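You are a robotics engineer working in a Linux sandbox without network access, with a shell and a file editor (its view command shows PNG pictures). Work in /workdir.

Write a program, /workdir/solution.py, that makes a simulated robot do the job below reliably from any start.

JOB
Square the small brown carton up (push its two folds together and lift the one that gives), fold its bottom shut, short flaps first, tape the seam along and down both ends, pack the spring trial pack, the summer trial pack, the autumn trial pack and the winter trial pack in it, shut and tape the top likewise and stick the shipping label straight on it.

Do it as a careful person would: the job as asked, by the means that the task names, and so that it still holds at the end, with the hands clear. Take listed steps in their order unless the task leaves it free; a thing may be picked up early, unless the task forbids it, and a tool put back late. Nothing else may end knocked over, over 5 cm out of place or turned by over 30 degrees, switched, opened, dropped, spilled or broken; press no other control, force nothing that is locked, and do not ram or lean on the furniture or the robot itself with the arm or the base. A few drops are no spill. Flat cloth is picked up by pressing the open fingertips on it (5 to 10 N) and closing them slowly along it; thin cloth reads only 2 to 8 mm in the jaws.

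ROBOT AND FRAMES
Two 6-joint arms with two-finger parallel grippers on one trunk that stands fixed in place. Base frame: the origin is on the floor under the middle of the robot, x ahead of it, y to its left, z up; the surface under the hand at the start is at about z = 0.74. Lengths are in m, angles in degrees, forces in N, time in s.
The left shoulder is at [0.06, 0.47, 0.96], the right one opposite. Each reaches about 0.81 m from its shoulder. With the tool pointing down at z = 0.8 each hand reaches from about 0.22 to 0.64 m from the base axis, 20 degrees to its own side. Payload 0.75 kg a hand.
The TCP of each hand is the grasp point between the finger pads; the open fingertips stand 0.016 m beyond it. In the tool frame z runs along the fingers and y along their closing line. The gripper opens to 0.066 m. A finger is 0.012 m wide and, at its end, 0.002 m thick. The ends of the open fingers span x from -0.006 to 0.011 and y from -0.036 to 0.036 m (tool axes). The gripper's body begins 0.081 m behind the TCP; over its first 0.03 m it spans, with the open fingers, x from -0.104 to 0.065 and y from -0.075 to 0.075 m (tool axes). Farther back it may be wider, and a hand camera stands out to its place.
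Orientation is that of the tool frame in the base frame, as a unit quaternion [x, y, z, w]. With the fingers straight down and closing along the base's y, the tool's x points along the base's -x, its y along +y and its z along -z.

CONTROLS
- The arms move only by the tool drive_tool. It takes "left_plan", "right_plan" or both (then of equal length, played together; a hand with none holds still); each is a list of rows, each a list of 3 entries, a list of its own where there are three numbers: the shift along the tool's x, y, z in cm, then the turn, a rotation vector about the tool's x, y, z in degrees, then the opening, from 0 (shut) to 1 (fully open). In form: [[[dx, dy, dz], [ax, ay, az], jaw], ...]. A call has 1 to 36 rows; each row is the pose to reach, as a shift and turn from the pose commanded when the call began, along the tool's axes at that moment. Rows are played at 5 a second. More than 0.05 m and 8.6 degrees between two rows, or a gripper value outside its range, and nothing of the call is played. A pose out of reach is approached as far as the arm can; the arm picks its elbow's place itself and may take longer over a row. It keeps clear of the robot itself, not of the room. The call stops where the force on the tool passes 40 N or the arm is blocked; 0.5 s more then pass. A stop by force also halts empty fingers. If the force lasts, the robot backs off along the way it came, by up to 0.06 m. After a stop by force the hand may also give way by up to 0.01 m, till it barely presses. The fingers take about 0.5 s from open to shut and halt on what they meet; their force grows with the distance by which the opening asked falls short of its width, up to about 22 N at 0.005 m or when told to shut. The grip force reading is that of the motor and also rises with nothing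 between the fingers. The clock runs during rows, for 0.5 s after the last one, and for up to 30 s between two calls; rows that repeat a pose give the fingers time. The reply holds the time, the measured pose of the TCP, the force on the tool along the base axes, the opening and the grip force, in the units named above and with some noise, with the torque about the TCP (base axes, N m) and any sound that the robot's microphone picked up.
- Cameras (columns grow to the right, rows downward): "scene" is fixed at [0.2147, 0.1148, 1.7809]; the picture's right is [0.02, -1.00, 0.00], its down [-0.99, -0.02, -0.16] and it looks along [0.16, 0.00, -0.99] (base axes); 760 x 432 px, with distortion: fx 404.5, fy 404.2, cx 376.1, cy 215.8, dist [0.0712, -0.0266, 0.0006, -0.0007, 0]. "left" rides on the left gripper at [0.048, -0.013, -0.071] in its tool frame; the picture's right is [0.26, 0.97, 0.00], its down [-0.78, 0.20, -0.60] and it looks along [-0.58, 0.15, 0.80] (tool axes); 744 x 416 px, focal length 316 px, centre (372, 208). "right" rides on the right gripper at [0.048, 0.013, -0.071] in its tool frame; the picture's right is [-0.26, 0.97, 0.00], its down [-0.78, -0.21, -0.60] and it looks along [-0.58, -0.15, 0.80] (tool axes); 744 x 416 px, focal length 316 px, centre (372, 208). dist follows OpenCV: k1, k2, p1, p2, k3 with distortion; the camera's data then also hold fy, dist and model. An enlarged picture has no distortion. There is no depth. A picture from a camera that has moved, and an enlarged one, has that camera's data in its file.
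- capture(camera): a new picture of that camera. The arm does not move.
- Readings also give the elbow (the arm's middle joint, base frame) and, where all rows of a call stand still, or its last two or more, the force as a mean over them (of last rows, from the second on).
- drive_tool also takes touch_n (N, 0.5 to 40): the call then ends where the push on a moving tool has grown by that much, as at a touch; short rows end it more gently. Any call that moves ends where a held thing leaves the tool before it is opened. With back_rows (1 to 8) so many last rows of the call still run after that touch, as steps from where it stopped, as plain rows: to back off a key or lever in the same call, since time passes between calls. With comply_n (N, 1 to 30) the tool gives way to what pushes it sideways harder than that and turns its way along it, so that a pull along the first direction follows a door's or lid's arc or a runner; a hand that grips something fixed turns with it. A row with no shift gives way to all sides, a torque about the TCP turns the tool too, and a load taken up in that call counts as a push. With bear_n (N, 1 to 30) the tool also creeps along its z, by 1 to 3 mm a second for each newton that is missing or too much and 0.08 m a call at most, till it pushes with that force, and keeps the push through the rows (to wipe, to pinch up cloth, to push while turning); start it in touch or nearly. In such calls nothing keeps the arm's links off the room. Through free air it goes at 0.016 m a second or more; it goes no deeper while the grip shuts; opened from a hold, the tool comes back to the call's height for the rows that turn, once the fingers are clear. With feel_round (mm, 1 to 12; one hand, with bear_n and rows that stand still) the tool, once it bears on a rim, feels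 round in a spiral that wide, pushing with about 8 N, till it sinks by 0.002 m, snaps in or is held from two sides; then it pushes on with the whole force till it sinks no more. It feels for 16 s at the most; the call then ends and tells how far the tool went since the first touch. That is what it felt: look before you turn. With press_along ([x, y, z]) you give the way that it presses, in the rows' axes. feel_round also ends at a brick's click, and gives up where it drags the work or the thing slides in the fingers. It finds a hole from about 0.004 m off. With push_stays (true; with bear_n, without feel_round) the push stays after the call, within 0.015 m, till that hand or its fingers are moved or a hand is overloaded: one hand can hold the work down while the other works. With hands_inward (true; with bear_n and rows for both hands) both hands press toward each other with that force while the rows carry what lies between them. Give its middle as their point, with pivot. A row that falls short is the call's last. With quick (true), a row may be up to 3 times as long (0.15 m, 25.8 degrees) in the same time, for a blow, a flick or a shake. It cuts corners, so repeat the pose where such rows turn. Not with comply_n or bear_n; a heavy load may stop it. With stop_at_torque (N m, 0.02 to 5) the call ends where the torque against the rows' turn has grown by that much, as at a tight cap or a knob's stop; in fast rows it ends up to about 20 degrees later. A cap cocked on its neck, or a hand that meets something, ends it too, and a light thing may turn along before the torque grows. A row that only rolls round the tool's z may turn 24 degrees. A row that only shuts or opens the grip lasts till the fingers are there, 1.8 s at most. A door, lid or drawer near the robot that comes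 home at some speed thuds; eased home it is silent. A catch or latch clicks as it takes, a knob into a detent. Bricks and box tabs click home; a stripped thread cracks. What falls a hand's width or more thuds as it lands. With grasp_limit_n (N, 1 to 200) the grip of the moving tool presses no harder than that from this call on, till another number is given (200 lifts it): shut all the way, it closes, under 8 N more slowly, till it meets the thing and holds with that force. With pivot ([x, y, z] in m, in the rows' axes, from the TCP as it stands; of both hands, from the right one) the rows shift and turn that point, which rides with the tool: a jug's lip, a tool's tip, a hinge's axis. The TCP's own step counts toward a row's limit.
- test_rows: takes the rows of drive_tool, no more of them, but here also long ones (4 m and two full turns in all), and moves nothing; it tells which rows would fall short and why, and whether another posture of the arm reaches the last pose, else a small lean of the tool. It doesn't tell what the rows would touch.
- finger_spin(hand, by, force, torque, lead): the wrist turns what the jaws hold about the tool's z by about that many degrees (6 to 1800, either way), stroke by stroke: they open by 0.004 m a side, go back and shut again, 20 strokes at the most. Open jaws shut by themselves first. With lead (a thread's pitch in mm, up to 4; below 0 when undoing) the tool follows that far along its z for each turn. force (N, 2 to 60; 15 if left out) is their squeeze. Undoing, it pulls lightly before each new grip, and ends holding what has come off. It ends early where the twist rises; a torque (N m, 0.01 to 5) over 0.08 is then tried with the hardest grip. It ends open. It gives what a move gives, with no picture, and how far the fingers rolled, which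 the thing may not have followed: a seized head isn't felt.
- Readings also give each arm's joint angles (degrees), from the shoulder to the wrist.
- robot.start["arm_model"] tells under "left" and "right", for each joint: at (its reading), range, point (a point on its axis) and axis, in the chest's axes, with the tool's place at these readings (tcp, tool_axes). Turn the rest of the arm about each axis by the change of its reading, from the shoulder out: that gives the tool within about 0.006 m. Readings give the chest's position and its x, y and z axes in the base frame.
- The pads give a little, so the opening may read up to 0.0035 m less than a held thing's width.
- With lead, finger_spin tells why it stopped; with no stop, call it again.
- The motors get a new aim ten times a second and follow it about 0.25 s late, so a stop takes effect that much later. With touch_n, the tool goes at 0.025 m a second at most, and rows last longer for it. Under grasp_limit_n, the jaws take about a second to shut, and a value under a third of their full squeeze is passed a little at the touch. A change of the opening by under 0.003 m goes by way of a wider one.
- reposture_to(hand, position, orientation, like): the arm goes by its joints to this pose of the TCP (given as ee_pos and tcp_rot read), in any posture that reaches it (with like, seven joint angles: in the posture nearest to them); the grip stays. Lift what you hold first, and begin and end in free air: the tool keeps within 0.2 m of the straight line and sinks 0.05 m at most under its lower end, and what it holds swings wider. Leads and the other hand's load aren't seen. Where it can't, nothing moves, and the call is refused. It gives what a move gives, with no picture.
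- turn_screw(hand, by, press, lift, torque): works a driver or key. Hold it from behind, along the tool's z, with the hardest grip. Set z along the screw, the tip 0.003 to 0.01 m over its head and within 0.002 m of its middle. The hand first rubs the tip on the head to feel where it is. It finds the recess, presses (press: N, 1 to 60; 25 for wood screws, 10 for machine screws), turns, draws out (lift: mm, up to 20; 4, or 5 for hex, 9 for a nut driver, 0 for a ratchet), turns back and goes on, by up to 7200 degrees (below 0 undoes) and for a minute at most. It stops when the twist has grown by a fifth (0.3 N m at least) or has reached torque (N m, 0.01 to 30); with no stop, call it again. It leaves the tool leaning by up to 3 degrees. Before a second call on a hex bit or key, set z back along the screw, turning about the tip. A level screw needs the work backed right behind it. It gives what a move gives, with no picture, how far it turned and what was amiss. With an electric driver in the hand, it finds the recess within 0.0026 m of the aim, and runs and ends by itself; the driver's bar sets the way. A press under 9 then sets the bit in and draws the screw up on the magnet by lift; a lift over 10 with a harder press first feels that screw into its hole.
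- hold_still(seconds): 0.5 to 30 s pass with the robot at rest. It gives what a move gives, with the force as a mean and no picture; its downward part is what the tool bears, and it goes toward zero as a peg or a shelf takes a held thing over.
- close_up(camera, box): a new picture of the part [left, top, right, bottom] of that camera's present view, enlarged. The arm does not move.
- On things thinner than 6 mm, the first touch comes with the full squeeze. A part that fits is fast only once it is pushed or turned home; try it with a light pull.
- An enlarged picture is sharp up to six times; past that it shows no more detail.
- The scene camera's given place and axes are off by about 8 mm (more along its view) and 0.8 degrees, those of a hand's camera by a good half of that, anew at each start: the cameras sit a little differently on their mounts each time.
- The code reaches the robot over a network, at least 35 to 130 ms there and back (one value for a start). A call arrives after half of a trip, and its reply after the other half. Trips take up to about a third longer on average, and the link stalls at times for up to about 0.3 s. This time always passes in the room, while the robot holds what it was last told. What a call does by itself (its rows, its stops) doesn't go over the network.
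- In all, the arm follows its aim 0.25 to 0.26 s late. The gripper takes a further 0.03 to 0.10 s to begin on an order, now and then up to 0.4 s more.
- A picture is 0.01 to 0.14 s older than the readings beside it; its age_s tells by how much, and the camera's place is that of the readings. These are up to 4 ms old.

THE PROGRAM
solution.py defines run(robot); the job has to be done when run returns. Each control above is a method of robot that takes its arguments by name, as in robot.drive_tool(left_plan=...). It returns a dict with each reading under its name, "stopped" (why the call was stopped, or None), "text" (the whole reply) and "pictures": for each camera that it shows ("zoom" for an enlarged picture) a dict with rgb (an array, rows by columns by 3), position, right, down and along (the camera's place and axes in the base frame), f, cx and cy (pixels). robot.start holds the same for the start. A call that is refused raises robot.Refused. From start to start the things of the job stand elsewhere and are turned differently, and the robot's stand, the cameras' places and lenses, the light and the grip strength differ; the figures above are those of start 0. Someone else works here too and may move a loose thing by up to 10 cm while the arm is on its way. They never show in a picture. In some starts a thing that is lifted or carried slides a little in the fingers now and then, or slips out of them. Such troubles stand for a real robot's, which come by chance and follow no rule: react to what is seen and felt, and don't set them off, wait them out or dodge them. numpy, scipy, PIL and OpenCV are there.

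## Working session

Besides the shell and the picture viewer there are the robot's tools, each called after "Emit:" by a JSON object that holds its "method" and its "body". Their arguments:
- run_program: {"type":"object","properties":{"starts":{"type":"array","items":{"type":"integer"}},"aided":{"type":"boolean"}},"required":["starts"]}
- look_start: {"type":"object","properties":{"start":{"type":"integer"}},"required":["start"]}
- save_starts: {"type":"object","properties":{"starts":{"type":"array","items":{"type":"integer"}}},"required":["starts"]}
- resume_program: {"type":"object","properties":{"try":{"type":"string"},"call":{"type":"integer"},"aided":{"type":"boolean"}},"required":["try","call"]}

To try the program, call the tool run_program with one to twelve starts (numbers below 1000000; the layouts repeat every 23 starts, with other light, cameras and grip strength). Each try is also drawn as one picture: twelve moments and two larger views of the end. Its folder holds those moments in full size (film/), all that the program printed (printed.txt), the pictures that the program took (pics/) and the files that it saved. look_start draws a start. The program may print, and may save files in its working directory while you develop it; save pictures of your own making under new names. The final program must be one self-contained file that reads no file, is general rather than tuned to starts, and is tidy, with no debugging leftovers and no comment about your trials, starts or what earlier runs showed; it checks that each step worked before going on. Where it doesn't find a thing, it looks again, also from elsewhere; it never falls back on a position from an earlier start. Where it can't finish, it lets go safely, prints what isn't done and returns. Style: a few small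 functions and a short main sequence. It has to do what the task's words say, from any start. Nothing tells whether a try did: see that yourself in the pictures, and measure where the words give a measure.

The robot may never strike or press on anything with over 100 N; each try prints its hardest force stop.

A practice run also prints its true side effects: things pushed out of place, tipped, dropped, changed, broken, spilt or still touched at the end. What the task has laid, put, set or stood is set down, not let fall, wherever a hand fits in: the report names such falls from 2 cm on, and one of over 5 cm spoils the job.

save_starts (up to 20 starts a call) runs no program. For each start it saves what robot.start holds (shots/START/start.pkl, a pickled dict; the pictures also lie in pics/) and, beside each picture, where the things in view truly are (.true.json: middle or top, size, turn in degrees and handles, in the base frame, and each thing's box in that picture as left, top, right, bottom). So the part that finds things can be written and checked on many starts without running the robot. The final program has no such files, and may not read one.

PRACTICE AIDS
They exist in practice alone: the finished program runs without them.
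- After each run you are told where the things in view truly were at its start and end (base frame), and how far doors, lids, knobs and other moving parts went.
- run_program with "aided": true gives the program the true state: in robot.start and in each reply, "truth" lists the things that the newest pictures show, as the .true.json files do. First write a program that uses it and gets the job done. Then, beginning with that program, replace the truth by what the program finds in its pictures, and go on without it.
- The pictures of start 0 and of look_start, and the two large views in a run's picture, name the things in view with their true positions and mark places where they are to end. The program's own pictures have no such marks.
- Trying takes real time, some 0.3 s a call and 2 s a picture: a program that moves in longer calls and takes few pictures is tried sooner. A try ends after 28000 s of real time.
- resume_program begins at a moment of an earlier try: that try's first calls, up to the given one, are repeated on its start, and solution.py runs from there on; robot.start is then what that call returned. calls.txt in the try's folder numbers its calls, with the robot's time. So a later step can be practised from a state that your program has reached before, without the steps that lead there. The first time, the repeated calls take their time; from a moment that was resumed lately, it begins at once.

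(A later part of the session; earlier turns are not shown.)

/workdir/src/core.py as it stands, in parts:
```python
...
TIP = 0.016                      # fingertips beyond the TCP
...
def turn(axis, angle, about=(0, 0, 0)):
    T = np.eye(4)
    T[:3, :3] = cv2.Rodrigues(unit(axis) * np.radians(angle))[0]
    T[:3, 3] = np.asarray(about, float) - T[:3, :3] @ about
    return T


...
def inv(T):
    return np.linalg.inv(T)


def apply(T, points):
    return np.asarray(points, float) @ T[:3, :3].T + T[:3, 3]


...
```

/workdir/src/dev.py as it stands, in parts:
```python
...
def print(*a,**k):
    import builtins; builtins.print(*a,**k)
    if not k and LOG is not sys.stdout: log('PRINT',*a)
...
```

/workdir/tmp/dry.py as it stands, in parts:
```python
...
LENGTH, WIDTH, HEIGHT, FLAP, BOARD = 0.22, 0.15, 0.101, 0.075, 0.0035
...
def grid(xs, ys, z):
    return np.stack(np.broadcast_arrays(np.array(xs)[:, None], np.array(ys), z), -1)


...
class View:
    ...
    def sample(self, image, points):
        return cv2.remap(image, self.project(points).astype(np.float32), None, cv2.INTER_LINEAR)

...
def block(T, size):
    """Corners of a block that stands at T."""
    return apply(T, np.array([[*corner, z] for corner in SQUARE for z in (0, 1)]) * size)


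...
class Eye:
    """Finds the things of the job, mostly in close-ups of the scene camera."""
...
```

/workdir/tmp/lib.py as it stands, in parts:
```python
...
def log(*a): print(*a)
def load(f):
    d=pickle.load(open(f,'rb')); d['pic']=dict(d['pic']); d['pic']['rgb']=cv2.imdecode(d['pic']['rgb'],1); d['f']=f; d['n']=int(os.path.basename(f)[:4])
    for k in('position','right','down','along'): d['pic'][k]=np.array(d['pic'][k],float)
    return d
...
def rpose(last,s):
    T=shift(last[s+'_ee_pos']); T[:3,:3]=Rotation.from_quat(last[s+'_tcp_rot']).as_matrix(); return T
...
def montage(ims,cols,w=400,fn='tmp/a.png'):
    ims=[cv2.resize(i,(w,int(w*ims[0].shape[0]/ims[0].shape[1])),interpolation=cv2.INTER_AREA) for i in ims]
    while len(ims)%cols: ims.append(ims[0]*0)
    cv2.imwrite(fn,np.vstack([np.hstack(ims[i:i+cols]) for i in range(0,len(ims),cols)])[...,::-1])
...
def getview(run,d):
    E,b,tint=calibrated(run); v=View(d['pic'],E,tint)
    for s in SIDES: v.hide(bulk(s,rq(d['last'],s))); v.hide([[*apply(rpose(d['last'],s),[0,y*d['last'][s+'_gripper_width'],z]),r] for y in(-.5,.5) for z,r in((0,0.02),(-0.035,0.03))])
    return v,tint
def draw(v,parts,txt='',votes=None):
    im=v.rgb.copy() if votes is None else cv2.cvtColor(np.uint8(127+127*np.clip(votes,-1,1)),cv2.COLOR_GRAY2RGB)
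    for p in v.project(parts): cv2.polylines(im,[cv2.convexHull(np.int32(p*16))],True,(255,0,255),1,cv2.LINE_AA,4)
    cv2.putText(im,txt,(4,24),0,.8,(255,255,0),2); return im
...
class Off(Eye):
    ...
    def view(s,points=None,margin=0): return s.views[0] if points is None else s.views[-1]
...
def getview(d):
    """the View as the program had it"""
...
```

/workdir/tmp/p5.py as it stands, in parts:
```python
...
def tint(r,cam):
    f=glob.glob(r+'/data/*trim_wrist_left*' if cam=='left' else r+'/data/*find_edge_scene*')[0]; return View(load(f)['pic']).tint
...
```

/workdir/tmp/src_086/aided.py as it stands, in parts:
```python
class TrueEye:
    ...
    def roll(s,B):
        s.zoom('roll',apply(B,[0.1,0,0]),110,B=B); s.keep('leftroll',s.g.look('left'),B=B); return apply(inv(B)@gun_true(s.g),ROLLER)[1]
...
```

```bash
cd /workdir; cat src/rig.py; cat tmp/lib.py; cat tmp/s3.py; cat tmp/s2.py; cat tmp/w3.py
```

```text
# ------------------------------------------------------------------ motion

def lowest(T):
    """Height of the lowest point of a hand."""
    return apply(T, np.vstack([BODY, TIP * Z]))[:, 2].min()


class Rig:
    """The robot, moved by true poses in the base frame."""

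    def __init__(self, robot):
        self.robot, self.last, self.load = robot, robot.start, None
        self.bias = {s: np.zeros(6) for s in SIDES}       # true joint angles less their readings
        self.rest = {s: finger([0.27, -0.43 * mirror(s), 1.02], 0, 10) for s in SIDES}
        self.sent = {s: self.reading(s) for s in SIDES}
        self.jaw = {s: float(np.clip(round(self.width(s) / JAW, 1), 0, 1)) for s in SIDES}

    @property
    def aim(self):
        return {s: self.true(s, T) for s, T in self.sent.items()}

    def true(self, side, T):
        return biased(side, T, self.bias[side], self.angles(side))

    def reading(self, side):
        T = shift(self.last[side + "_ee_pos"])
        T[:3, :3] = Rotation.from_quat(self.last[side + "_tcp_rot"]).as_matrix()
        return T

    def pose(self, side):
        return self.true(side, self.reading(side))

    def angles(self, side):
        return np.delete(np.array(self.last[side + "_joint angles"], float), 2)

    def width(self, side):
        return self.last[side + "_gripper_width"]

    def force(self, side):
        return np.array(self.last[side + "_ft_force"])

    def legs(self, side, ways, step, angle):
        """Start, end, number of rows and opening for each of the ways: a pose, an opening, both, or None to wait."""
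        A, jaw, q, legs = self.sent[side], self.jaw[side], self.angles(side), []
        for way in ways:
            B, jaw = way if isinstance(way, tuple) else (None, jaw if way is None else way) if np.ndim(way) == 0 else (way, jaw)
            if B is not None:
                worst, q = follow(side, between(A, B, 0.03, 7), q); self.warn(side, worst, B, q)
            B = A if B is None else biased(side, B, -self.bias[side], q)
            legs.append((A, B, len(between(A, B, step, angle)), jaw))
            A = B
        return legs

    def warn(self, *a):
        pass

    def move(self, left=None, right=None, step=0.03, angle=7.0, **options):
        """Take one or both hands through their ways, in step with each other. Returns False if stopped early."""
        plans = {s: w if isinstance(w, list) else [w] for s, w in zip(SIDES, (left, right)) if w is not None}
        count = max(len(w) for w in plans.values())
        legs = {s: self.legs(s, w + [None] * (count - len(w)), step, angle) for s, w in plans.items()}
        rows = {s: [] for s in plans}
        for k in range(count):
            n = max(legs[s][k][2] for s in plans)
            for s in plans:
                A, B, _, jaw = legs[s][k]
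                rows[s] += [(T, jaw) for T in between(A, B, step, angle, n)]
        total = len(next(iter(rows.values())))
        size = int(np.ceil(total / np.ceil(total / 36)))
        return all(self.play({s: r[k:k + size] for s, r in rows.items()}, options) for k in range(0, total, size))

    def go(self, side, *ways, **options):
        return self.move(**{side: list(ways)}, **options)

    def glide(self, jaw=None, rate=8.0, **goals):
        """Go through free air to a goal (pose, joint angles) for one or both hands, turning all joints evenly."""
        starts = {s: joints(s, self.aim[s], self.angles(s)) for s in goals}
        starts = {s: self.angles(s) if q is None else q for s, q in starts.items()}
        if any(margin(q) < 0 for _, q in goals.values()):
            raise Failed("a pose is out of reach")
        count = max(np.abs(q - starts[s]).max() / rate for s, (_, q) in goals.items())
        for _ in range(2):
            count, paths = int(count + 1), {}
            for s, (T, q) in goals.items():
                path = [links(s, p)[2] for p in np.linspace(starts[s], q, count + 1)]
                paths[s] = [lifted(P, max(0, min(lowest(path[0]), lowest(T)) - lowest(P))) for P in path[:-1]] + [T]
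            count *= max([1] + [len(between(A, B, 0.0042, 0.79)) / 10 for path in paths.values() for A, B in zip(path, path[1:])])
        self.move(**{s: [(T, self.jaw[s] if jaw is None else jaw) for T in path[1:]] for s, path in paths.items()}, step=0.045, angle=8.3)

    def fly(self, left=None, right=None, jaw=None, flipped=False):
        self.glide(jaw, **{s: (T, posture(s, T, flipped)) for s, T in zip(SIDES, (left, right)) if T is not None})

    def play(self, rows, options):
        plans = {}
        for s, r in rows.items():
            steps = [(inv(self.sent[s]) @ T, jaw) for T, jaw in r]
            plans[s + "_plan"] = [[(100 * D[:3, 3]).tolist(), rotvec(D).tolist(), float(jaw)] for D, jaw in steps]
        self.last = self.robot.drive_tool(**plans, **options)
        text, why = self.last["text"], self.last["stopped"]
        stopped, before = "out of reach" in text or why, self.aim
        for s, r in rows.items():
            self.sent[s], self.jaw[s] = self.reached(s, r) if stopped else r[-1]
        if stopped and "row's line" not in text:
            self.sent.update({s: self.reading(s) for s in (SIDES if why else rows)})
        short = np.array(re.findall(r"row (\d+): [^;]*; short by ([\d.]+) m and ([\d.]+) degrees", text), float).reshape(-1, 3)
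        if why and "held thing left" in why:
            if self.load and "(%s hand" % self.load[0] in why:
                load, self.load = self.load[1], None
                raise Slipped(load + " has slipped out of the fingers")
            return self.resume(rows, int(re.search(r"row (\d+)", why).group(1)) - 1, before, options)
        if len(short) and not why and (short[:, 1:] < [0.012, 7]).all() and short[0, 0] > (len(r) > 1):
            return short[0, 0] == len(r) or self.resume(rows, int(short[0, 0]), {}, options)
        if stopped and not options.get("touch_n"):
            raise Stopped(why or "a pose is out of reach")
        return not stopped

    def resume(self, rows, done, others, options):
        rest = {s: [(self.true(s, T), jaw) for T, jaw in r[done:] or r[-1:]] for s, r in rows.items()}
        return self.move(**{**others, **rest}, **options)

    def reached(self, side, rows):
        """The point of the rows' path nearest to where the tool stopped."""
        now, A, near = self.reading(side), self.sent[side], []
        for B, jaw in rows:
            near += [(T, jaw) for T in [A] + between(A, B, 0.001, 0.5)]
            A = B
        return min(near, key=lambda r: np.linalg.norm(r[0][:3, 3] - now[:3, 3]) + 0.002 * np.linalg.norm(rotvec(inv(r[0]) @ now)))

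    def look(self, camera, box=None):
        if box is None:
            return self.robot.capture(camera=camera)["pictures"][camera]
        return self.robot.close_up(camera=camera, box=box)["pictures"]["zoom"]

    def repose(self, side, T, q):
        """Go to a pose by the joints, ending in the posture nearest to the joint angles q."""
        T = biased(side, T, -self.bias[side], q)
        self.last = self.robot.reposture_to(hand=side, position=T[:3, 3].tolist(), like=np.insert(q, 2, 0).tolist(),
                                            orientation=Rotation.from_matrix(T[:3, :3]).as_quat().tolist())
        self.sent[side] = T
import sys,os,glob,pickle,json
os.chdir('/workdir')
exec(''.join(open('src/%s.py'%n).read() for n in ('core','things','rig','eye','job') if os.path.exists('src/%s.py'%n)))
np.set_printoptions(precision=4, suppress=True, linewidth=200)
def log(*a): print(*a)
def load(f):
    d=pickle.load(open(f,'rb')); d['pic']=dict(d['pic']); d['pic']['rgb']=cv2.imdecode(d['pic']['rgb'],1); d['f']=f; d['n']=int(os.path.basename(f)[:4])
    for k in('position','right','down','along'): d['pic'][k]=np.array(d['pic'][k],float)
    return d
def files(run,pat='*'): return sorted(glob.glob('runs/%s/data/*%s*.pkl'%(run,pat)))
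def proj(pic,P,E=np.eye(4)):
    """E: correction applied to the points (true base -> the camera's nominal world)"""
    d=apply(E,P)-pic['position']
    x=d@pic['right']/(d@pic['along']); y=d@pic['down']/(d@pic['along'])
    if 'dist' in pic:
        k1,k2,p1,p2,k3=pic['dist']; r2=x*x+y*y; s=1+k1*r2+k2*r2*r2+k3*r2**3
        x,y=x*s+2*p1*x*y+p2*(r2+2*x*x),y*s+p1*(r2+2*y*y)+2*p2*x*y
    return np.stack([pic['cx']+pic['f']*x,pic['cy']+pic.get('fy',pic['f'])*y],-1)
def rpose(last,s):
    T=shift(last[s+'_ee_pos']); T[:3,:3]=Rotation.from_quat(last[s+'_tcp_rot']).as_matrix(); return T
def rq(last,s): return np.delete(np.array(last[s+'_joint angles'],float),2)
CUBE=np.array([[a,b,c] for a in(-.5,.5) for b in(-.5,.5) for c in(-.5,.5)])
def corr(v,c): return shift(c)@twist(v)@shift(-c)
def truecam(run,verbose=False):
    fn='runs/%s/truecam.npy'%run
    if os.path.exists(fn) and not verbose: return np.load(fn)
    obs=[]; k=run.split('start')[1]
    pic=json.load(open('shots/%s/pics/000_scene.json'%k))
    for a in('position','right','down','along'): pic[a]=np.array(pic[a],float)
    for t in json.load(open('shots/%s/pics/000_scene.true.json'%k))['things']:
        if 'box' in t and len(t.get('size',''))==3 and t.get('tilt',0)<=2 and t['name'] not in('red tape gun','leaflet'):
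            obs.append((pic,apply(place(*t['centre'][:2],t['yaw'],t['centre'][2]),CUBE*t['size']),np.array(t['box'],float),t['name']))
    c=obs[0][0]['position']
    def res(v):
        E=corr(v,c); r=[]
        for pic,P,b,n in obs:
            uv=proj(pic,P,E); e=(np.r_[uv.min(0),uv.max(0)]-b)/pic['f']*1000*np.linalg.norm(P[0]-c)
            e[(b<=1)|(b>=np.array([757,429,757,429]))]=0; r.append(e)
        return np.r_[np.concatenate(r),v[:3]/0.008,v[3:]/0.6]
    s=least_squares(res,np.zeros(6),loss='cauchy',f_scale=1.5,x_scale=[.01,.01,.01,1,1,1])
    if verbose: print(run,len(obs),s.x,'med',np.median(np.abs(s.fun)).round(2),'shift at table',(1000*(apply(corr(s.x,c),[0.38,0,0.85])-[0.38,0,0.85])).round(1),'cam',c)
    if verbose>1: print(np.c_[s.fun[:-6].reshape(-1,4).round(1)],[o[3] for o in obs])
    np.save(fn,corr(s.x,c)); return corr(s.x,c)
def montage(ims,cols,w=400,fn='tmp/a.png'):
    ims=[cv2.resize(i,(w,int(w*ims[0].shape[0]/ims[0].shape[1])),interpolation=cv2.INTER_AREA) for i in ims]
    while len(ims)%cols: ims.append(ims[0]*0)
    cv2.imwrite(fn,np.vstack([np.hstack(ims[i:i+cols]) for i in range(0,len(ims),cols)])[...,::-1])
def shot(k):
    d=pickle.load(open('shots/%s/start.pkl'%k,'rb')); pic=dict(d['pictures']['scene'])
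    for a in('position','right','down','along'): pic[a]=np.array(pic[a],float)
    T={t['name'].replace('small brown carton','C').strip():t for t in json.load(open('shots/%s/pics/000_scene.true.json'%k))['things']}
    return d,pic,T
SHOTS=sorted(int(os.path.basename(p)) for p in glob.glob('shots/*'))
def calibrated(run):
    fn='runs/%s/cal.pkl'%run
    if os.path.exists(fn): return pickle.load(open(fn,'rb'))
    O=[]
    for f in files(run,'calleft')+files(run,'calright'):
        d=load(f); s=d['tag'][3:]; T=rpose(d['last'],s); v=View(d['pic'],tint=(0,1)); o=v.camera[:3,3]
        if np.linalg.norm(np.cross(unit(T[:3,3]-o),T[:3,2]))<0.5: continue
        p,sc=v.wedge(apply(T,finger_shape(0)),0.035); p=p+v.project(apply(T,TIP*Z))
        if sc>0.62: O.append((s,rq(d['last'],s),T,v,p))
    def res(x):
        E=inv(corr(x[:6],o)); r=[(v.project(apply(E@biased(s,T,x[6:12] if s=='left' else x[12:],q),TIP*Z))-p)/v.scale(T[:3,3])*2000 for s,q,T,v,p in O]
        return np.r_[np.ravel(r),x[:3]/0.007,x[3:6]/0.55,x[6:]/np.tile([.85,.3,.4,1.5,1.3,1.5],2)]
    s=least_squares(res,np.zeros(18),loss='soft_l1',x_scale=np.r_[[.01]*3,[1]*15]); print(run,len(O),'rms',np.sqrt(np.mean(s.fun[:-18]**2)).round(2),'max',np.abs(s.fun[:-18]).max().round(1),(s.x[:3]*1000).round(0),s.x[3:].round(1))
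    E=corr(s.x[:6],o); r=(E,{'left':s.x[6:12],'right':s.x[12:]},View(load(files(run,'cal0')[0])['pic'],E).table_colour()); pickle.dump(r,open(fn,'wb')); return r
def getview(run,d):
    E,b,tint=calibrated(run); v=View(d['pic'],E,tint)
    for s in SIDES: v.hide(bulk(s,rq(d['last'],s))); v.hide([[*apply(rpose(d['last'],s),[0,y*d['last'][s+'_gripper_width'],z]),r] for y in(-.5,.5) for z,r in((0,0.02),(-0.035,0.03))])
    return v,tint
def draw(v,parts,txt='',votes=None):
    im=v.rgb.copy() if votes is None else cv2.cvtColor(np.uint8(127+127*np.clip(votes,-1,1)),cv2.COLOR_GRAY2RGB)
    for p in v.project(parts): cv2.polylines(im,[cv2.convexHull(np.int32(p*16))],True,(255,0,255),1,cv2.LINE_AA,4)
    cv2.putText(im,txt,(4,24),0,.8,(255,255,0),2); return im
RUNS=[r[5:] for r in sorted(glob.glob('runs/086_*'))]
class Off(Eye):
    def __init__(s,views,tint): s.views=list(views); s.tint=tint; s.packed=set()
    def view(s,points=None,margin=0): return s.views[0] if points is None else s.views[-1]
    def hand_view(s,side): return s.views[-1]
def twall(t):
    for k in('C left wall','C right wall'):
        if k in t: return t[k]['now']
    if 'C back wall' in t: return 180-t['C back wall']['now']
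def tC(t):
    if 'C' in t: c=t['C']; return place(*c['centre'][:2],c['yaw'])
    c=t['C inside']; return place(*c['top'][:2],c['yaw'])@shift(0,0.045,0)
def tB(t):
    if 'C' in t:
        c=t['C']; up=c['centre'][2]>0.83; a=twall(t) or 90
        return place(c['centre'][0],c['centre'][1],c['yaw'],0.917 if up else 0.845)@shift(0.075*cosd(a),0.0768*sind(a) if up else -0.0768*sind(a),0)
    t=t['C inside']; return place(t['top'][0],t['top'][1],t['yaw'],0.917 if t['top'][2]>0.88 else 0.845)
def tflaps(d):
    up=tB(d['now'])[2,3]>0.88; w='bottom' if up else 'top'
    return [round(d['truth'].get('C %s %s flap'%(n,w),{}).get('now',0)) for n in ('front' if up else 'back','right','back' if up else 'front','left')]
def getview(d):
    """the View as the program had it"""
    e=d['eye']; cam=d['camera']
    if cam=='scene':
        v=View(d['pic'],e['error'],e['tints']['scene'])
        for s in SIDES:
            T=biased(s,rpose(d['last'],s),d['bias'][s],rq(d['last'],s))
            v.hide(bulk(s,rq(d['last'],s))); v.hide([[*apply(T,[0,y*d['last'][s+'_gripper_width'],z]),0.02-z/3] for y in(-.5,.5) for z in(0,-0.035)])
    else:
        R=rpose(d['last'],cam); v=View(d['pic'],biased(cam,R,d['bias'][cam],rq(d['last'],cam))@inv(R),e['tints'].get(cam)); v.hidden[:]=1
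    return v
exec(open('/workdir/tmp/lib.py').read())
def seam(view, B, k=4, full=False):
    across, found = np.arange(-0.05, 0.05, 0.0005), []
    for by in range(-3, 4):
        top = apply(B @ turn(Z, by, 0.1 * X), grid(np.arange(-0.035, 0.075, 0.002), across, BOARD / 2))
        tone = np.log(np.float32(view.sample(view.rgb, top)) + 6)
        line = cv2.morphologyEx(tone.mean(axis=2), cv2.MORPH_BLACKHAT, np.ones((1, 15), np.uint8)).mean(axis=0)
        edge = np.linalg.norm(cv2.blur(tone[:, 6:] - tone[:, :-6], (3, 9)), axis=2).mean(axis=0)
        pair = np.pad(np.minimum(edge[:-98], edge[98:]), 52)
        score = np.maximum(line - 0.08, 0) + pair
        found.append((score.max() - 0.003 * abs(by), across[score.argmax()], line[score.argmax()], pair[score.argmax()], np.max(score*(np.abs(across-across[score.argmax()])>0.008))))
    return max(found)
rows=[]
for r in sorted(glob.glob('runs/09[5-9]_*')+glob.glob('runs/100_*')):
    for f in sorted(glob.glob(r+'/data/*held_gun_left*'))[::2]:
        d=load(f); v=getview(d); B=d['eye']['standing']; s=seam(v,B); rows.append((f[5:29],1000*Eye.seam(None,v,B),1000*s[1],s[2],s[3],s[4]/s[0]))
A=np.array([r[1:] for r in rows]); print(len(A)); bare=A[:,2]>0.06
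print('bare',bare.sum(),np.percentile(A[bare],[0,2,50,98,100],axis=0).T.round(2)); print('taped',np.percentile(A[~bare],[0,2,50,98,100],axis=0).T.round(2))
for r in rows:
    if abs(r[2])>12 or r[5]>0.75: print(r[0],np.round(r[1:],2))
print('old bad',(np.abs(A[:,0]-A[:,1])>8).sum())
exec(open('/workdir/tmp/lib.py').read())
ims=[]
for r,k in (('099_start268',341),('099_start268',444),('099_start268',858),('099_start273',433),('099_start274',825),('100_start267',577),('098_start255',727),('098_start262',270)):
    f=glob.glob('runs/%s/data/%04d*'%(r,k))[0]; d=load(f); v=getview(d); B=d['eye']['standing']
    across=np.arange(-0.05,0.05,0.0005); top=apply(B,grid(np.arange(-0.035,0.075,0.002),across,BOARD/2))
    im=cv2.resize(v.sample(v.rgb,top),(744,416)); print(f,apply(inv(B),v.camera[:3,3]),apply(inv(B)@rpose(d['last'],'left'),TIP*Z),d['bias']['left'].round(1))
    a=draw(v,[block(B,[0.227,0.157,0]),top.reshape(-1,3)],f[5:28]); ims+=[a,im]
montage(ims,4,420)
import re,glob,sys
for r in sorted(glob.glob('runs/%s_*'%sys.argv[1])):
    out=''; state=None; F=[]; U=[]
    for l in open(r+'/log.txt'):
        m=re.match(r'   #(\d+) (want \[ *(-?\d+) +(-?\d+) +(-?\d+)\])?',l)
        if 'snap' in l and state: out+='s'
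        if l.startswith('==') and 'taping' in l: out+='\n  '+l.split()[4]; state=None
        if l.startswith('PRINT tape'): out+=' !'+l[21:40]; state=None
        if m:
            rd=re.search(r'read \[ *(-?\d+) +(-?\d+) +(-?\d+)\].*F \[ *(-?\d+)',l)
            if state=='wall' and m.group(3)!='125' and F: out+='(u%d F%d)'%(sorted(U)[len(U)//2],sorted(F)[len(F)//2]); F=[]; U=[]
            if m.group(3)=='125':
                if state!='wall': out+='\n     #%s R '%m.group(1)
                state='wall'; out+= 'r' if 'RIP' in l else '.'; F.append(int(rd.group(4))); U.append(int(rd.group(1)))
            elif m.group(3)=='-125':
                if state!='far': out+=' L '
                state='far'; out+= 'r' if 'RIP' in l else '.'
            elif m.group(3):
                if state!='top': out+=' T '
                state='top'; out+= 'r' if 'RIP' in l else '.'
            elif 'RIP' in l: out+='+'
        if l.startswith('  wall'): out+=' '+l.split()[1][0]+l.split()[2]
    print(r[14:],out)
```

```bash
cd /workdir; cat > tmp/s2.py <<'E'
exec(open('/workdir/tmp/lib.py').read())
ims=[]
for r,k in (('099_start268',341),('099_start268',444),('099_start268',858),('099_start273',433),('099_start274',825),('100_start267',577),('098_start255',727),('098_start262',270)):
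    f=glob.glob('runs/%s/data/%04d*'%(r,k))[0]; d=load(f); v=getview(d); B=d['eye']['standing']
    across=np.arange(-0.05,0.05,0.0005); top=apply(B,grid(np.arange(-0.035,0.075,0.002),across,BOARD/2))
    im=cv2.resize(v.sample(v.rgb,top),(744,416))[::-1,::-1]; print(f,apply(inv(B),v.camera[:3,3]),apply(inv(B)@rpose(d['last'],'left'),TIP*Z),d['bias']['left'].round(1))
    a=draw(v,[block(B,[0.227,0.157,0]),np.resize(top[[0,0,-1,-1],[0,-1,0,-1]],(8,3))],f[5:28]); ims+=[a,im]
montage(ims,4,480)
E
python3 tmp/s2.py
```

```text
runs/099_start268/data/0341_held_gun_left.pkl [-0.1447 -0.0163  0.039 ] [-0.0498 -0.0162  0.0119] [-1.8  0.   0.7  4.   1.1  4.1]
runs/099_start268/data/0444_held_gun_left.pkl [-0.1412  0.0022  0.0388] [-0.0464 -0.0064  0.0117] [-1.8  0.   0.7  4.   1.1  4.1]
runs/099_start268/data/0858_held_gun_left.pkl [-0.1461 -0.0139  0.0374] [-0.0506 -0.0182  0.0087] [-1.8  0.   0.7  4.   1.1  4.1]
runs/099_start273/data/0433_held_gun_left.pkl [-0.1564 -0.0239  0.0479] [-0.0644 -0.0153  0.008 ] [-0.1 -0.1 -0.2  0.9  0.5  0.2]
runs/099_start274/data/0825_held_gun_left.pkl [-0.1557 -0.0247  0.0488] [-0.0614 -0.0227  0.0091] [-0.4 -0.5  0.1  0.7  2.3 -0.2]
runs/100_start267/data/0577_held_gun_left.pkl [-0.1589 -0.0261  0.0442] [-0.0668 -0.0323  0.0116] [-1.3 -0.1  0.5  0.5  1.7  3.4]
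runs/098_start255/data/0727_held_gun_left.pkl [-0.1547 -0.0242  0.0444] [-0.0636 -0.0161  0.003 ] [-0.1 -0.1 -0.2 -0.7  0.8  2.9]
runs/098_start262/data/0270_held_gun_left.pkl [-0.1463 -0.0122  0.0522] [-0.05   -0.0015  0.0105] [ 0.6 -0.4 -0.4 -2.   2.4 -0. ]
```

View /workdir/tmp/a.png

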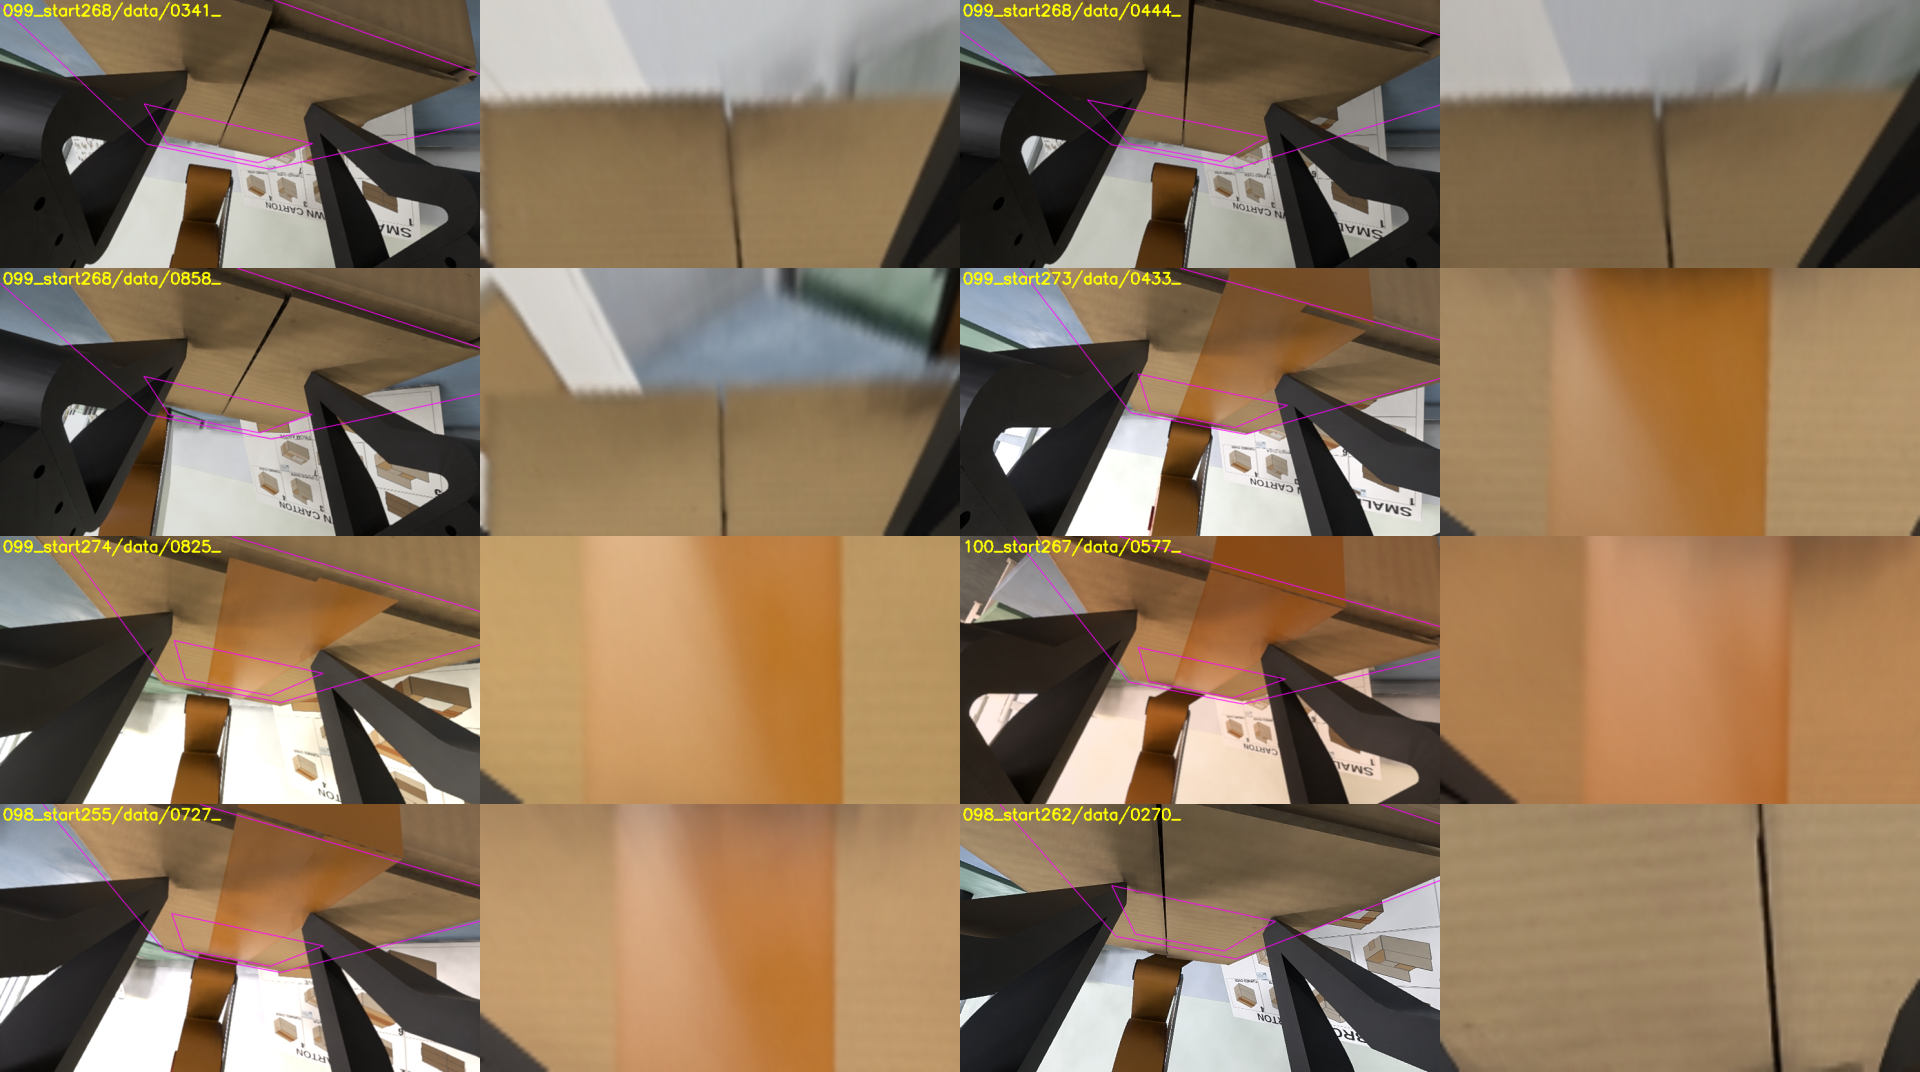

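```bash
cd /workdir; cat > tmp/s3.py <<'E'
exec(open('/workdir/tmp/lib.py').read())
def seam(view, B):
    across, found = np.arange(-0.05, 0.05, 0.0005), []
    for by in range(-3, 4):
        top = apply(B @ turn(Z, by, 0.1 * X), grid(np.arange(-0.035, 0.075, 0.002), across, BOARD / 2))
        red = view.sample(view.chroma, top)[..., 0] - view.tint[0][0]
        card = np.cumprod(np.median(red, axis=1) > np.median(red[0]) - 0.1) > 0
        line = cv2.morphologyEx(np.log(view.sample(view.light, top[card]) + 6), cv2.MORPH_BLACKHAT, np.ones((1, 15), np.uint8))
        red = np.median(red[card], axis=0)
        band = np.convolve(np.clip(red - np.percentile(red[20:-20], 15), 0.015, 0.04) - 0.015, np.hanning(121), "same")
        score = (np.maximum(line.mean(axis=0)-0.12,0) + 0.1 * band) * (np.abs(across) < 0.025)
        k=score.argmax()
        found.append((score.max() - 0.003 * abs(by), across[k], line.mean(axis=0)[k], band[k], card.sum()))
    return max(found)
rows=[]
for r in sorted(glob.glob('runs/09[5-9]_*')+glob.glob('runs/100_*')):
    for f in sorted(glob.glob(r+'/data/*held_gun_left*'))[::2]:
        d=load(f); v=getview(d); B=d['eye']['standing']; s=seam(v,B); rows.append((f[5:29],1000*Eye.seam(None,v,B),1000*s[1],s[2],s[3],s[4]))
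A=np.array([r[1:] for r in rows]); print(len(A)); bare=A[:,2]>0.15
print('bare',bare.sum(),np.percentile(A[bare],[0,2,50,98,100],axis=0).T.round(2)); print('taped',np.percentile(A[~bare],[0,2,50,98,100],axis=0).T.round(2))
for r in rows:
    if abs(r[2])>12 or abs(r[1]-r[2])>4: print(r[0],np.round(r[1:],2))
print('old bad',(np.abs(A[:,0]-A[:,1])>8).sum())
E
time python3 tmp/s3.py
```

```text
200
bare 119 [[-50.   -50.    -1.     5.     6.5 ]
 [-22.   -12.42  -1.     5.     8.5 ]
 [  0.32   0.34   0.72   1.45   1.6 ]
 [  0.02   0.02   0.07   0.13   0.22]
 [ 24.    30.    55.    55.    55.  ]]
taped [[-50.   -35.    -5.     5.5    5.5 ]
 [-19.   -17.7   -3.5    5.2    6.  ]
 [  0.     0.     0.     0.01   0.01]
 [  0.19   0.33   1.42   1.5    1.5 ]
 [ 32.    46.2   55.    55.    55.  ]]
098_start262/data/0251_h [-13.5  -13.5    1.16   0.1   55.  ]
098_start262/data/0270_h [-16.   -16.     1.22   0.09  55.  ]
099_start242/data/0372_h [ 1.    6.    0.    1.43 55.  ]
099_start242/data/0376_h [-22.5  -14.     0.     0.95  55.  ]
099_start242/data/0394_h [-25.   -12.     0.     1.11  55.  ]
099_start242/data/0412_h [-24.5  -12.     0.     1.14  55.  ]
099_start242/data/0475_h [-25.    -7.5    0.     1.32  55.  ]
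099_start242/data/0494_h [-25.   -17.5    0.     0.87  55.  ]
099_start242/data/0511_h [-23.5  -18.     0.01   0.82  55.  ]
099_start242/data/0563_h [ 1.    5.5   0.    1.45 55.  ]
099_start242/data/0567_h [-24.5  -14.     0.     0.96  55.  ]
099_start242/data/0586_h [-24.5  -12.     0.     1.11  55.  ]
099_start242/data/0605_h [-24.  -10.5   0.    1.2  55. ]
099_start255/data/0407_h [-23.5   -1.     0.     1.49  55.  ]
099_start255/data/0502_h [-24.5   -4.     0.     1.41  55.  ]
099_start255/data/0521_h [-24.    -2.5    0.     1.46  55.  ]
099_start255/data/0606_h [-23.5   -5.     0.     1.36  55.  ]
099_start268/data/0341_h [-50.     2.5    0.36   0.07  34.  ]
099_start268/data/0360_h [-50.    -1.     0.32   0.03  34.  ]
099_start268/data/0379_h [-50.    -2.     0.37   0.03  34.  ]
099_start268/data/0698_h [-50.     2.     0.41   0.04  31.  ]
099_start268/data/0717_h [-50.     1.5    0.38   0.02  31.  ]
099_start268/data/0737_h [-50.   -22.     0.32   0.02  24.  ]
099_start268/data/0820_h [-50.     2.     0.36   0.04  31.  ]
099_start268/data/0839_h [-50.     1.5    0.39   0.02  30.  ]
099_start268/data/0858_h [-50.     1.     0.35   0.03  30.  ]
099_start268/data/0914_h [-50.     1.5    0.36   0.04  31.  ]
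099_start268/data/0933_h [-50.     1.5    0.34   0.03  31.  ]
099_start268/data/0953_h [-50.     1.     0.37   0.03  31.  ]
099_start268/data/1008_h [-50.     1.5    0.36   0.04  30.  ]
099_start268/data/1027_h [-50.     1.     0.37   0.02  30.  ]
099_start268/data/1046_h [-50.    -1.5    0.36   0.02  30.  ]
099_start270/data/0366_h [-20.   -8.5   0.    1.1  55. ]
099_start270/data/0384_h [-20.    -9.     0.     1.09  55.  ]
099_start270/data/0402_h [-18.   -7.5   0.    1.2  55. ]
099_start270/data/0463_h [-19.5   -2.     0.     1.35  55.  ]
099_start270/data/0482_h [-20.   -19.     0.01   0.19  55.  ]
099_start270/data/0501_h [-17.5 -10.5   0.    1.   55. ]
099_start270/data/0561_h [-20.    -9.5    0.     1.02  55.  ]
099_start270/data/0580_h [-20.5  -10.     0.     1.08  55.  ]
099_start270/data/0600_h [-20.5   -8.     0.     1.21  55.  ]
100_start242/data/0514_h [-21.5   -5.     0.     1.35  55.  ]
100_start242/data/0550_h [-21.5   -9.5    0.     1.16  55.  ]
100_start242/data/0608_h [-21.    -9.     0.     1.19  55.  ]
100_start242/data/0689_h [-22.    -6.     0.     1.32  55.  ]
100_start242/data/0723_h [-22.   -10.5    0.     1.12  55.  ]
100_start242/data/0781_h [-22.   -12.5    0.     1.02  55.  ]
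100_start242/data/0851_h [-21.    -4.5    0.     1.36  55.  ]
100_start242/data/0887_h [-21.   -11.     0.     1.06  55.  ]
100_start242/data/0949_h [-19.5 -12.5   0.    1.   55. ]
100_start267/data/0513_h [-23.5  -13.5    0.     0.85  55.  ]
100_start267/data/0577_h [-24.   -12.     0.01   1.02  55.  ]
100_start267/data/0688_h [-23.5   -7.     0.     1.27  55.  ]
100_start267/data/0724_h [-23.5  -12.     0.     1.03  55.  ]
100_start267/data/0782_h [-23.5  -11.     0.     1.07  55.  ]
100_start267/data/0856_h [-23.5  -14.     0.     0.85  55.  ]
100_start267/data/0922_h [-23.   -14.     0.     0.88  55.  ]
100_start268/data/0502_h [-50.    -6.5    0.     0.29  33.  ]
100_start268/data/0538_h [-50.    -5.     0.     0.36  32.  ]
old bad 50
real	0m11.157s
user	0m10.708s
sys	0m0.644s
```

```bash
cd /workdir; cat > tmp/s3.py <<'E'
exec(open('/workdir/tmp/lib.py').read())
def seam(view, B):
    found, middles = [], np.arange(64, 137)
    for by in range(-3, 4):
        top = apply(B @ turn(Z, by, 0.1 * X), grid(np.arange(-0.035, 0.075, 0.002), 0.0005 * np.arange(-100, 101), BOARD / 2))
        red = np.median(view.sample(view.chroma, top)[..., 0], axis=1)
        tone = np.log(np.float32(view.sample(view.rgb, top[np.cumprod(red > red[0] - 0.1) > 0])) + 6)
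        line = cv2.morphologyEx(tone.mean(axis=2), cv2.MORPH_BLACKHAT, np.ones((1, 15), np.uint8)).mean(axis=0)
        edge = np.linalg.norm(np.median(np.roll(tone, 3, axis=1) - np.roll(tone, -3, axis=1), axis=0), axis=1)
        pair = np.max([np.sqrt(edge[middles - half] * edge[middles + half]) for half in range(40, 57)], axis=0)
        score = np.maximum(line[middles] - 0.1, 0) + pair
        k=score.argmax()
        found.append((score.max() - 0.003 * abs(by), 0.0005*(middles[k]-100), line[middles[k]], pair[k], np.max(score*(np.abs(middles-middles[k])>16))/score.max()))
    return max(found)
rows=[]
for r in sorted(glob.glob('runs/09[5-9]_*')+glob.glob('runs/100_*')):
    for f in sorted(glob.glob(r+'/data/*held_gun_left*')):
        d=load(f); v=getview(d); B=d['eye']['standing']; s=seam(v,B); rows.append((f[5:29],1000*Eye.seam(None,v,B),1000*s[1],s[2],s[3],s[4]))
A=np.array([r[1:] for r in rows]); print(len(A)); bare=A[:,2]>0.15
print('bare',bare.sum(),np.percentile(A[bare],[0,2,50,98,100],axis=0).T.round(2)); print('taped',np.percentile(A[~bare],[0,2,50,98,100],axis=0).T.round(2))
for r in rows:
    if abs(r[2])>10 or r[5]>0.7: print(r[0],np.round(r[1:],2))
print('old bad',(np.abs(A[:,0]-A[:,1])>8).sum())
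E
time python3 tmp/s3.py
```

```text
385
bare 217 [[-50.   -50.    -1.     5.     6.5 ]
 [-16.   -10.34  -0.5    5.     8.5 ]
 [  0.41   0.5    1.     2.05   2.11]
 [  0.     0.     0.01   0.02   0.02]
 [  0.01   0.02   0.15   0.62   0.88]]
taped [[-50.   -50.    -4.25   5.5    5.5 ]
 [-18.    -3.83   1.25   4.5    5.5 ]
 [  0.     0.     0.     0.01   0.02]
 [  0.07   0.12   0.3    0.53   0.6 ]
 [  0.06   0.08   0.12   0.75   0.96]]
098_start262/data/0251_h [-13.5  -13.5    1.85   0.01   0.13]
098_start262/data/0268_h [-16.   -16.     2.06   0.01   0.11]
098_start262/data/0270_h [-16.   -16.     2.06   0.01   0.11]
099_start268/data/0858_h [-50.   -18.     0.01   0.43   0.96]
099_start268/data/0933_h [-50.     1.5    0.5    0.02   0.88]
099_start269/data/0255_h [-10.5  -10.5    1.38   0.01   0.15]
099_start269/data/0257_h [-10.5  -10.5    1.41   0.     0.16]
100_start268/data/0499_h [-50.     5.5    0.     0.07   0.75]
100_start268/data/0502_h [-50.   -10.5    0.     0.08   0.79]
100_start268/data/0535_h [-50.     3.5    0.     0.1    0.74]
100_start268/data/0538_h [-50.     3.5    0.     0.09   0.81]
old bad 109
real	0m28.170s
user	0m26.537s
sys	0m1.601s
```

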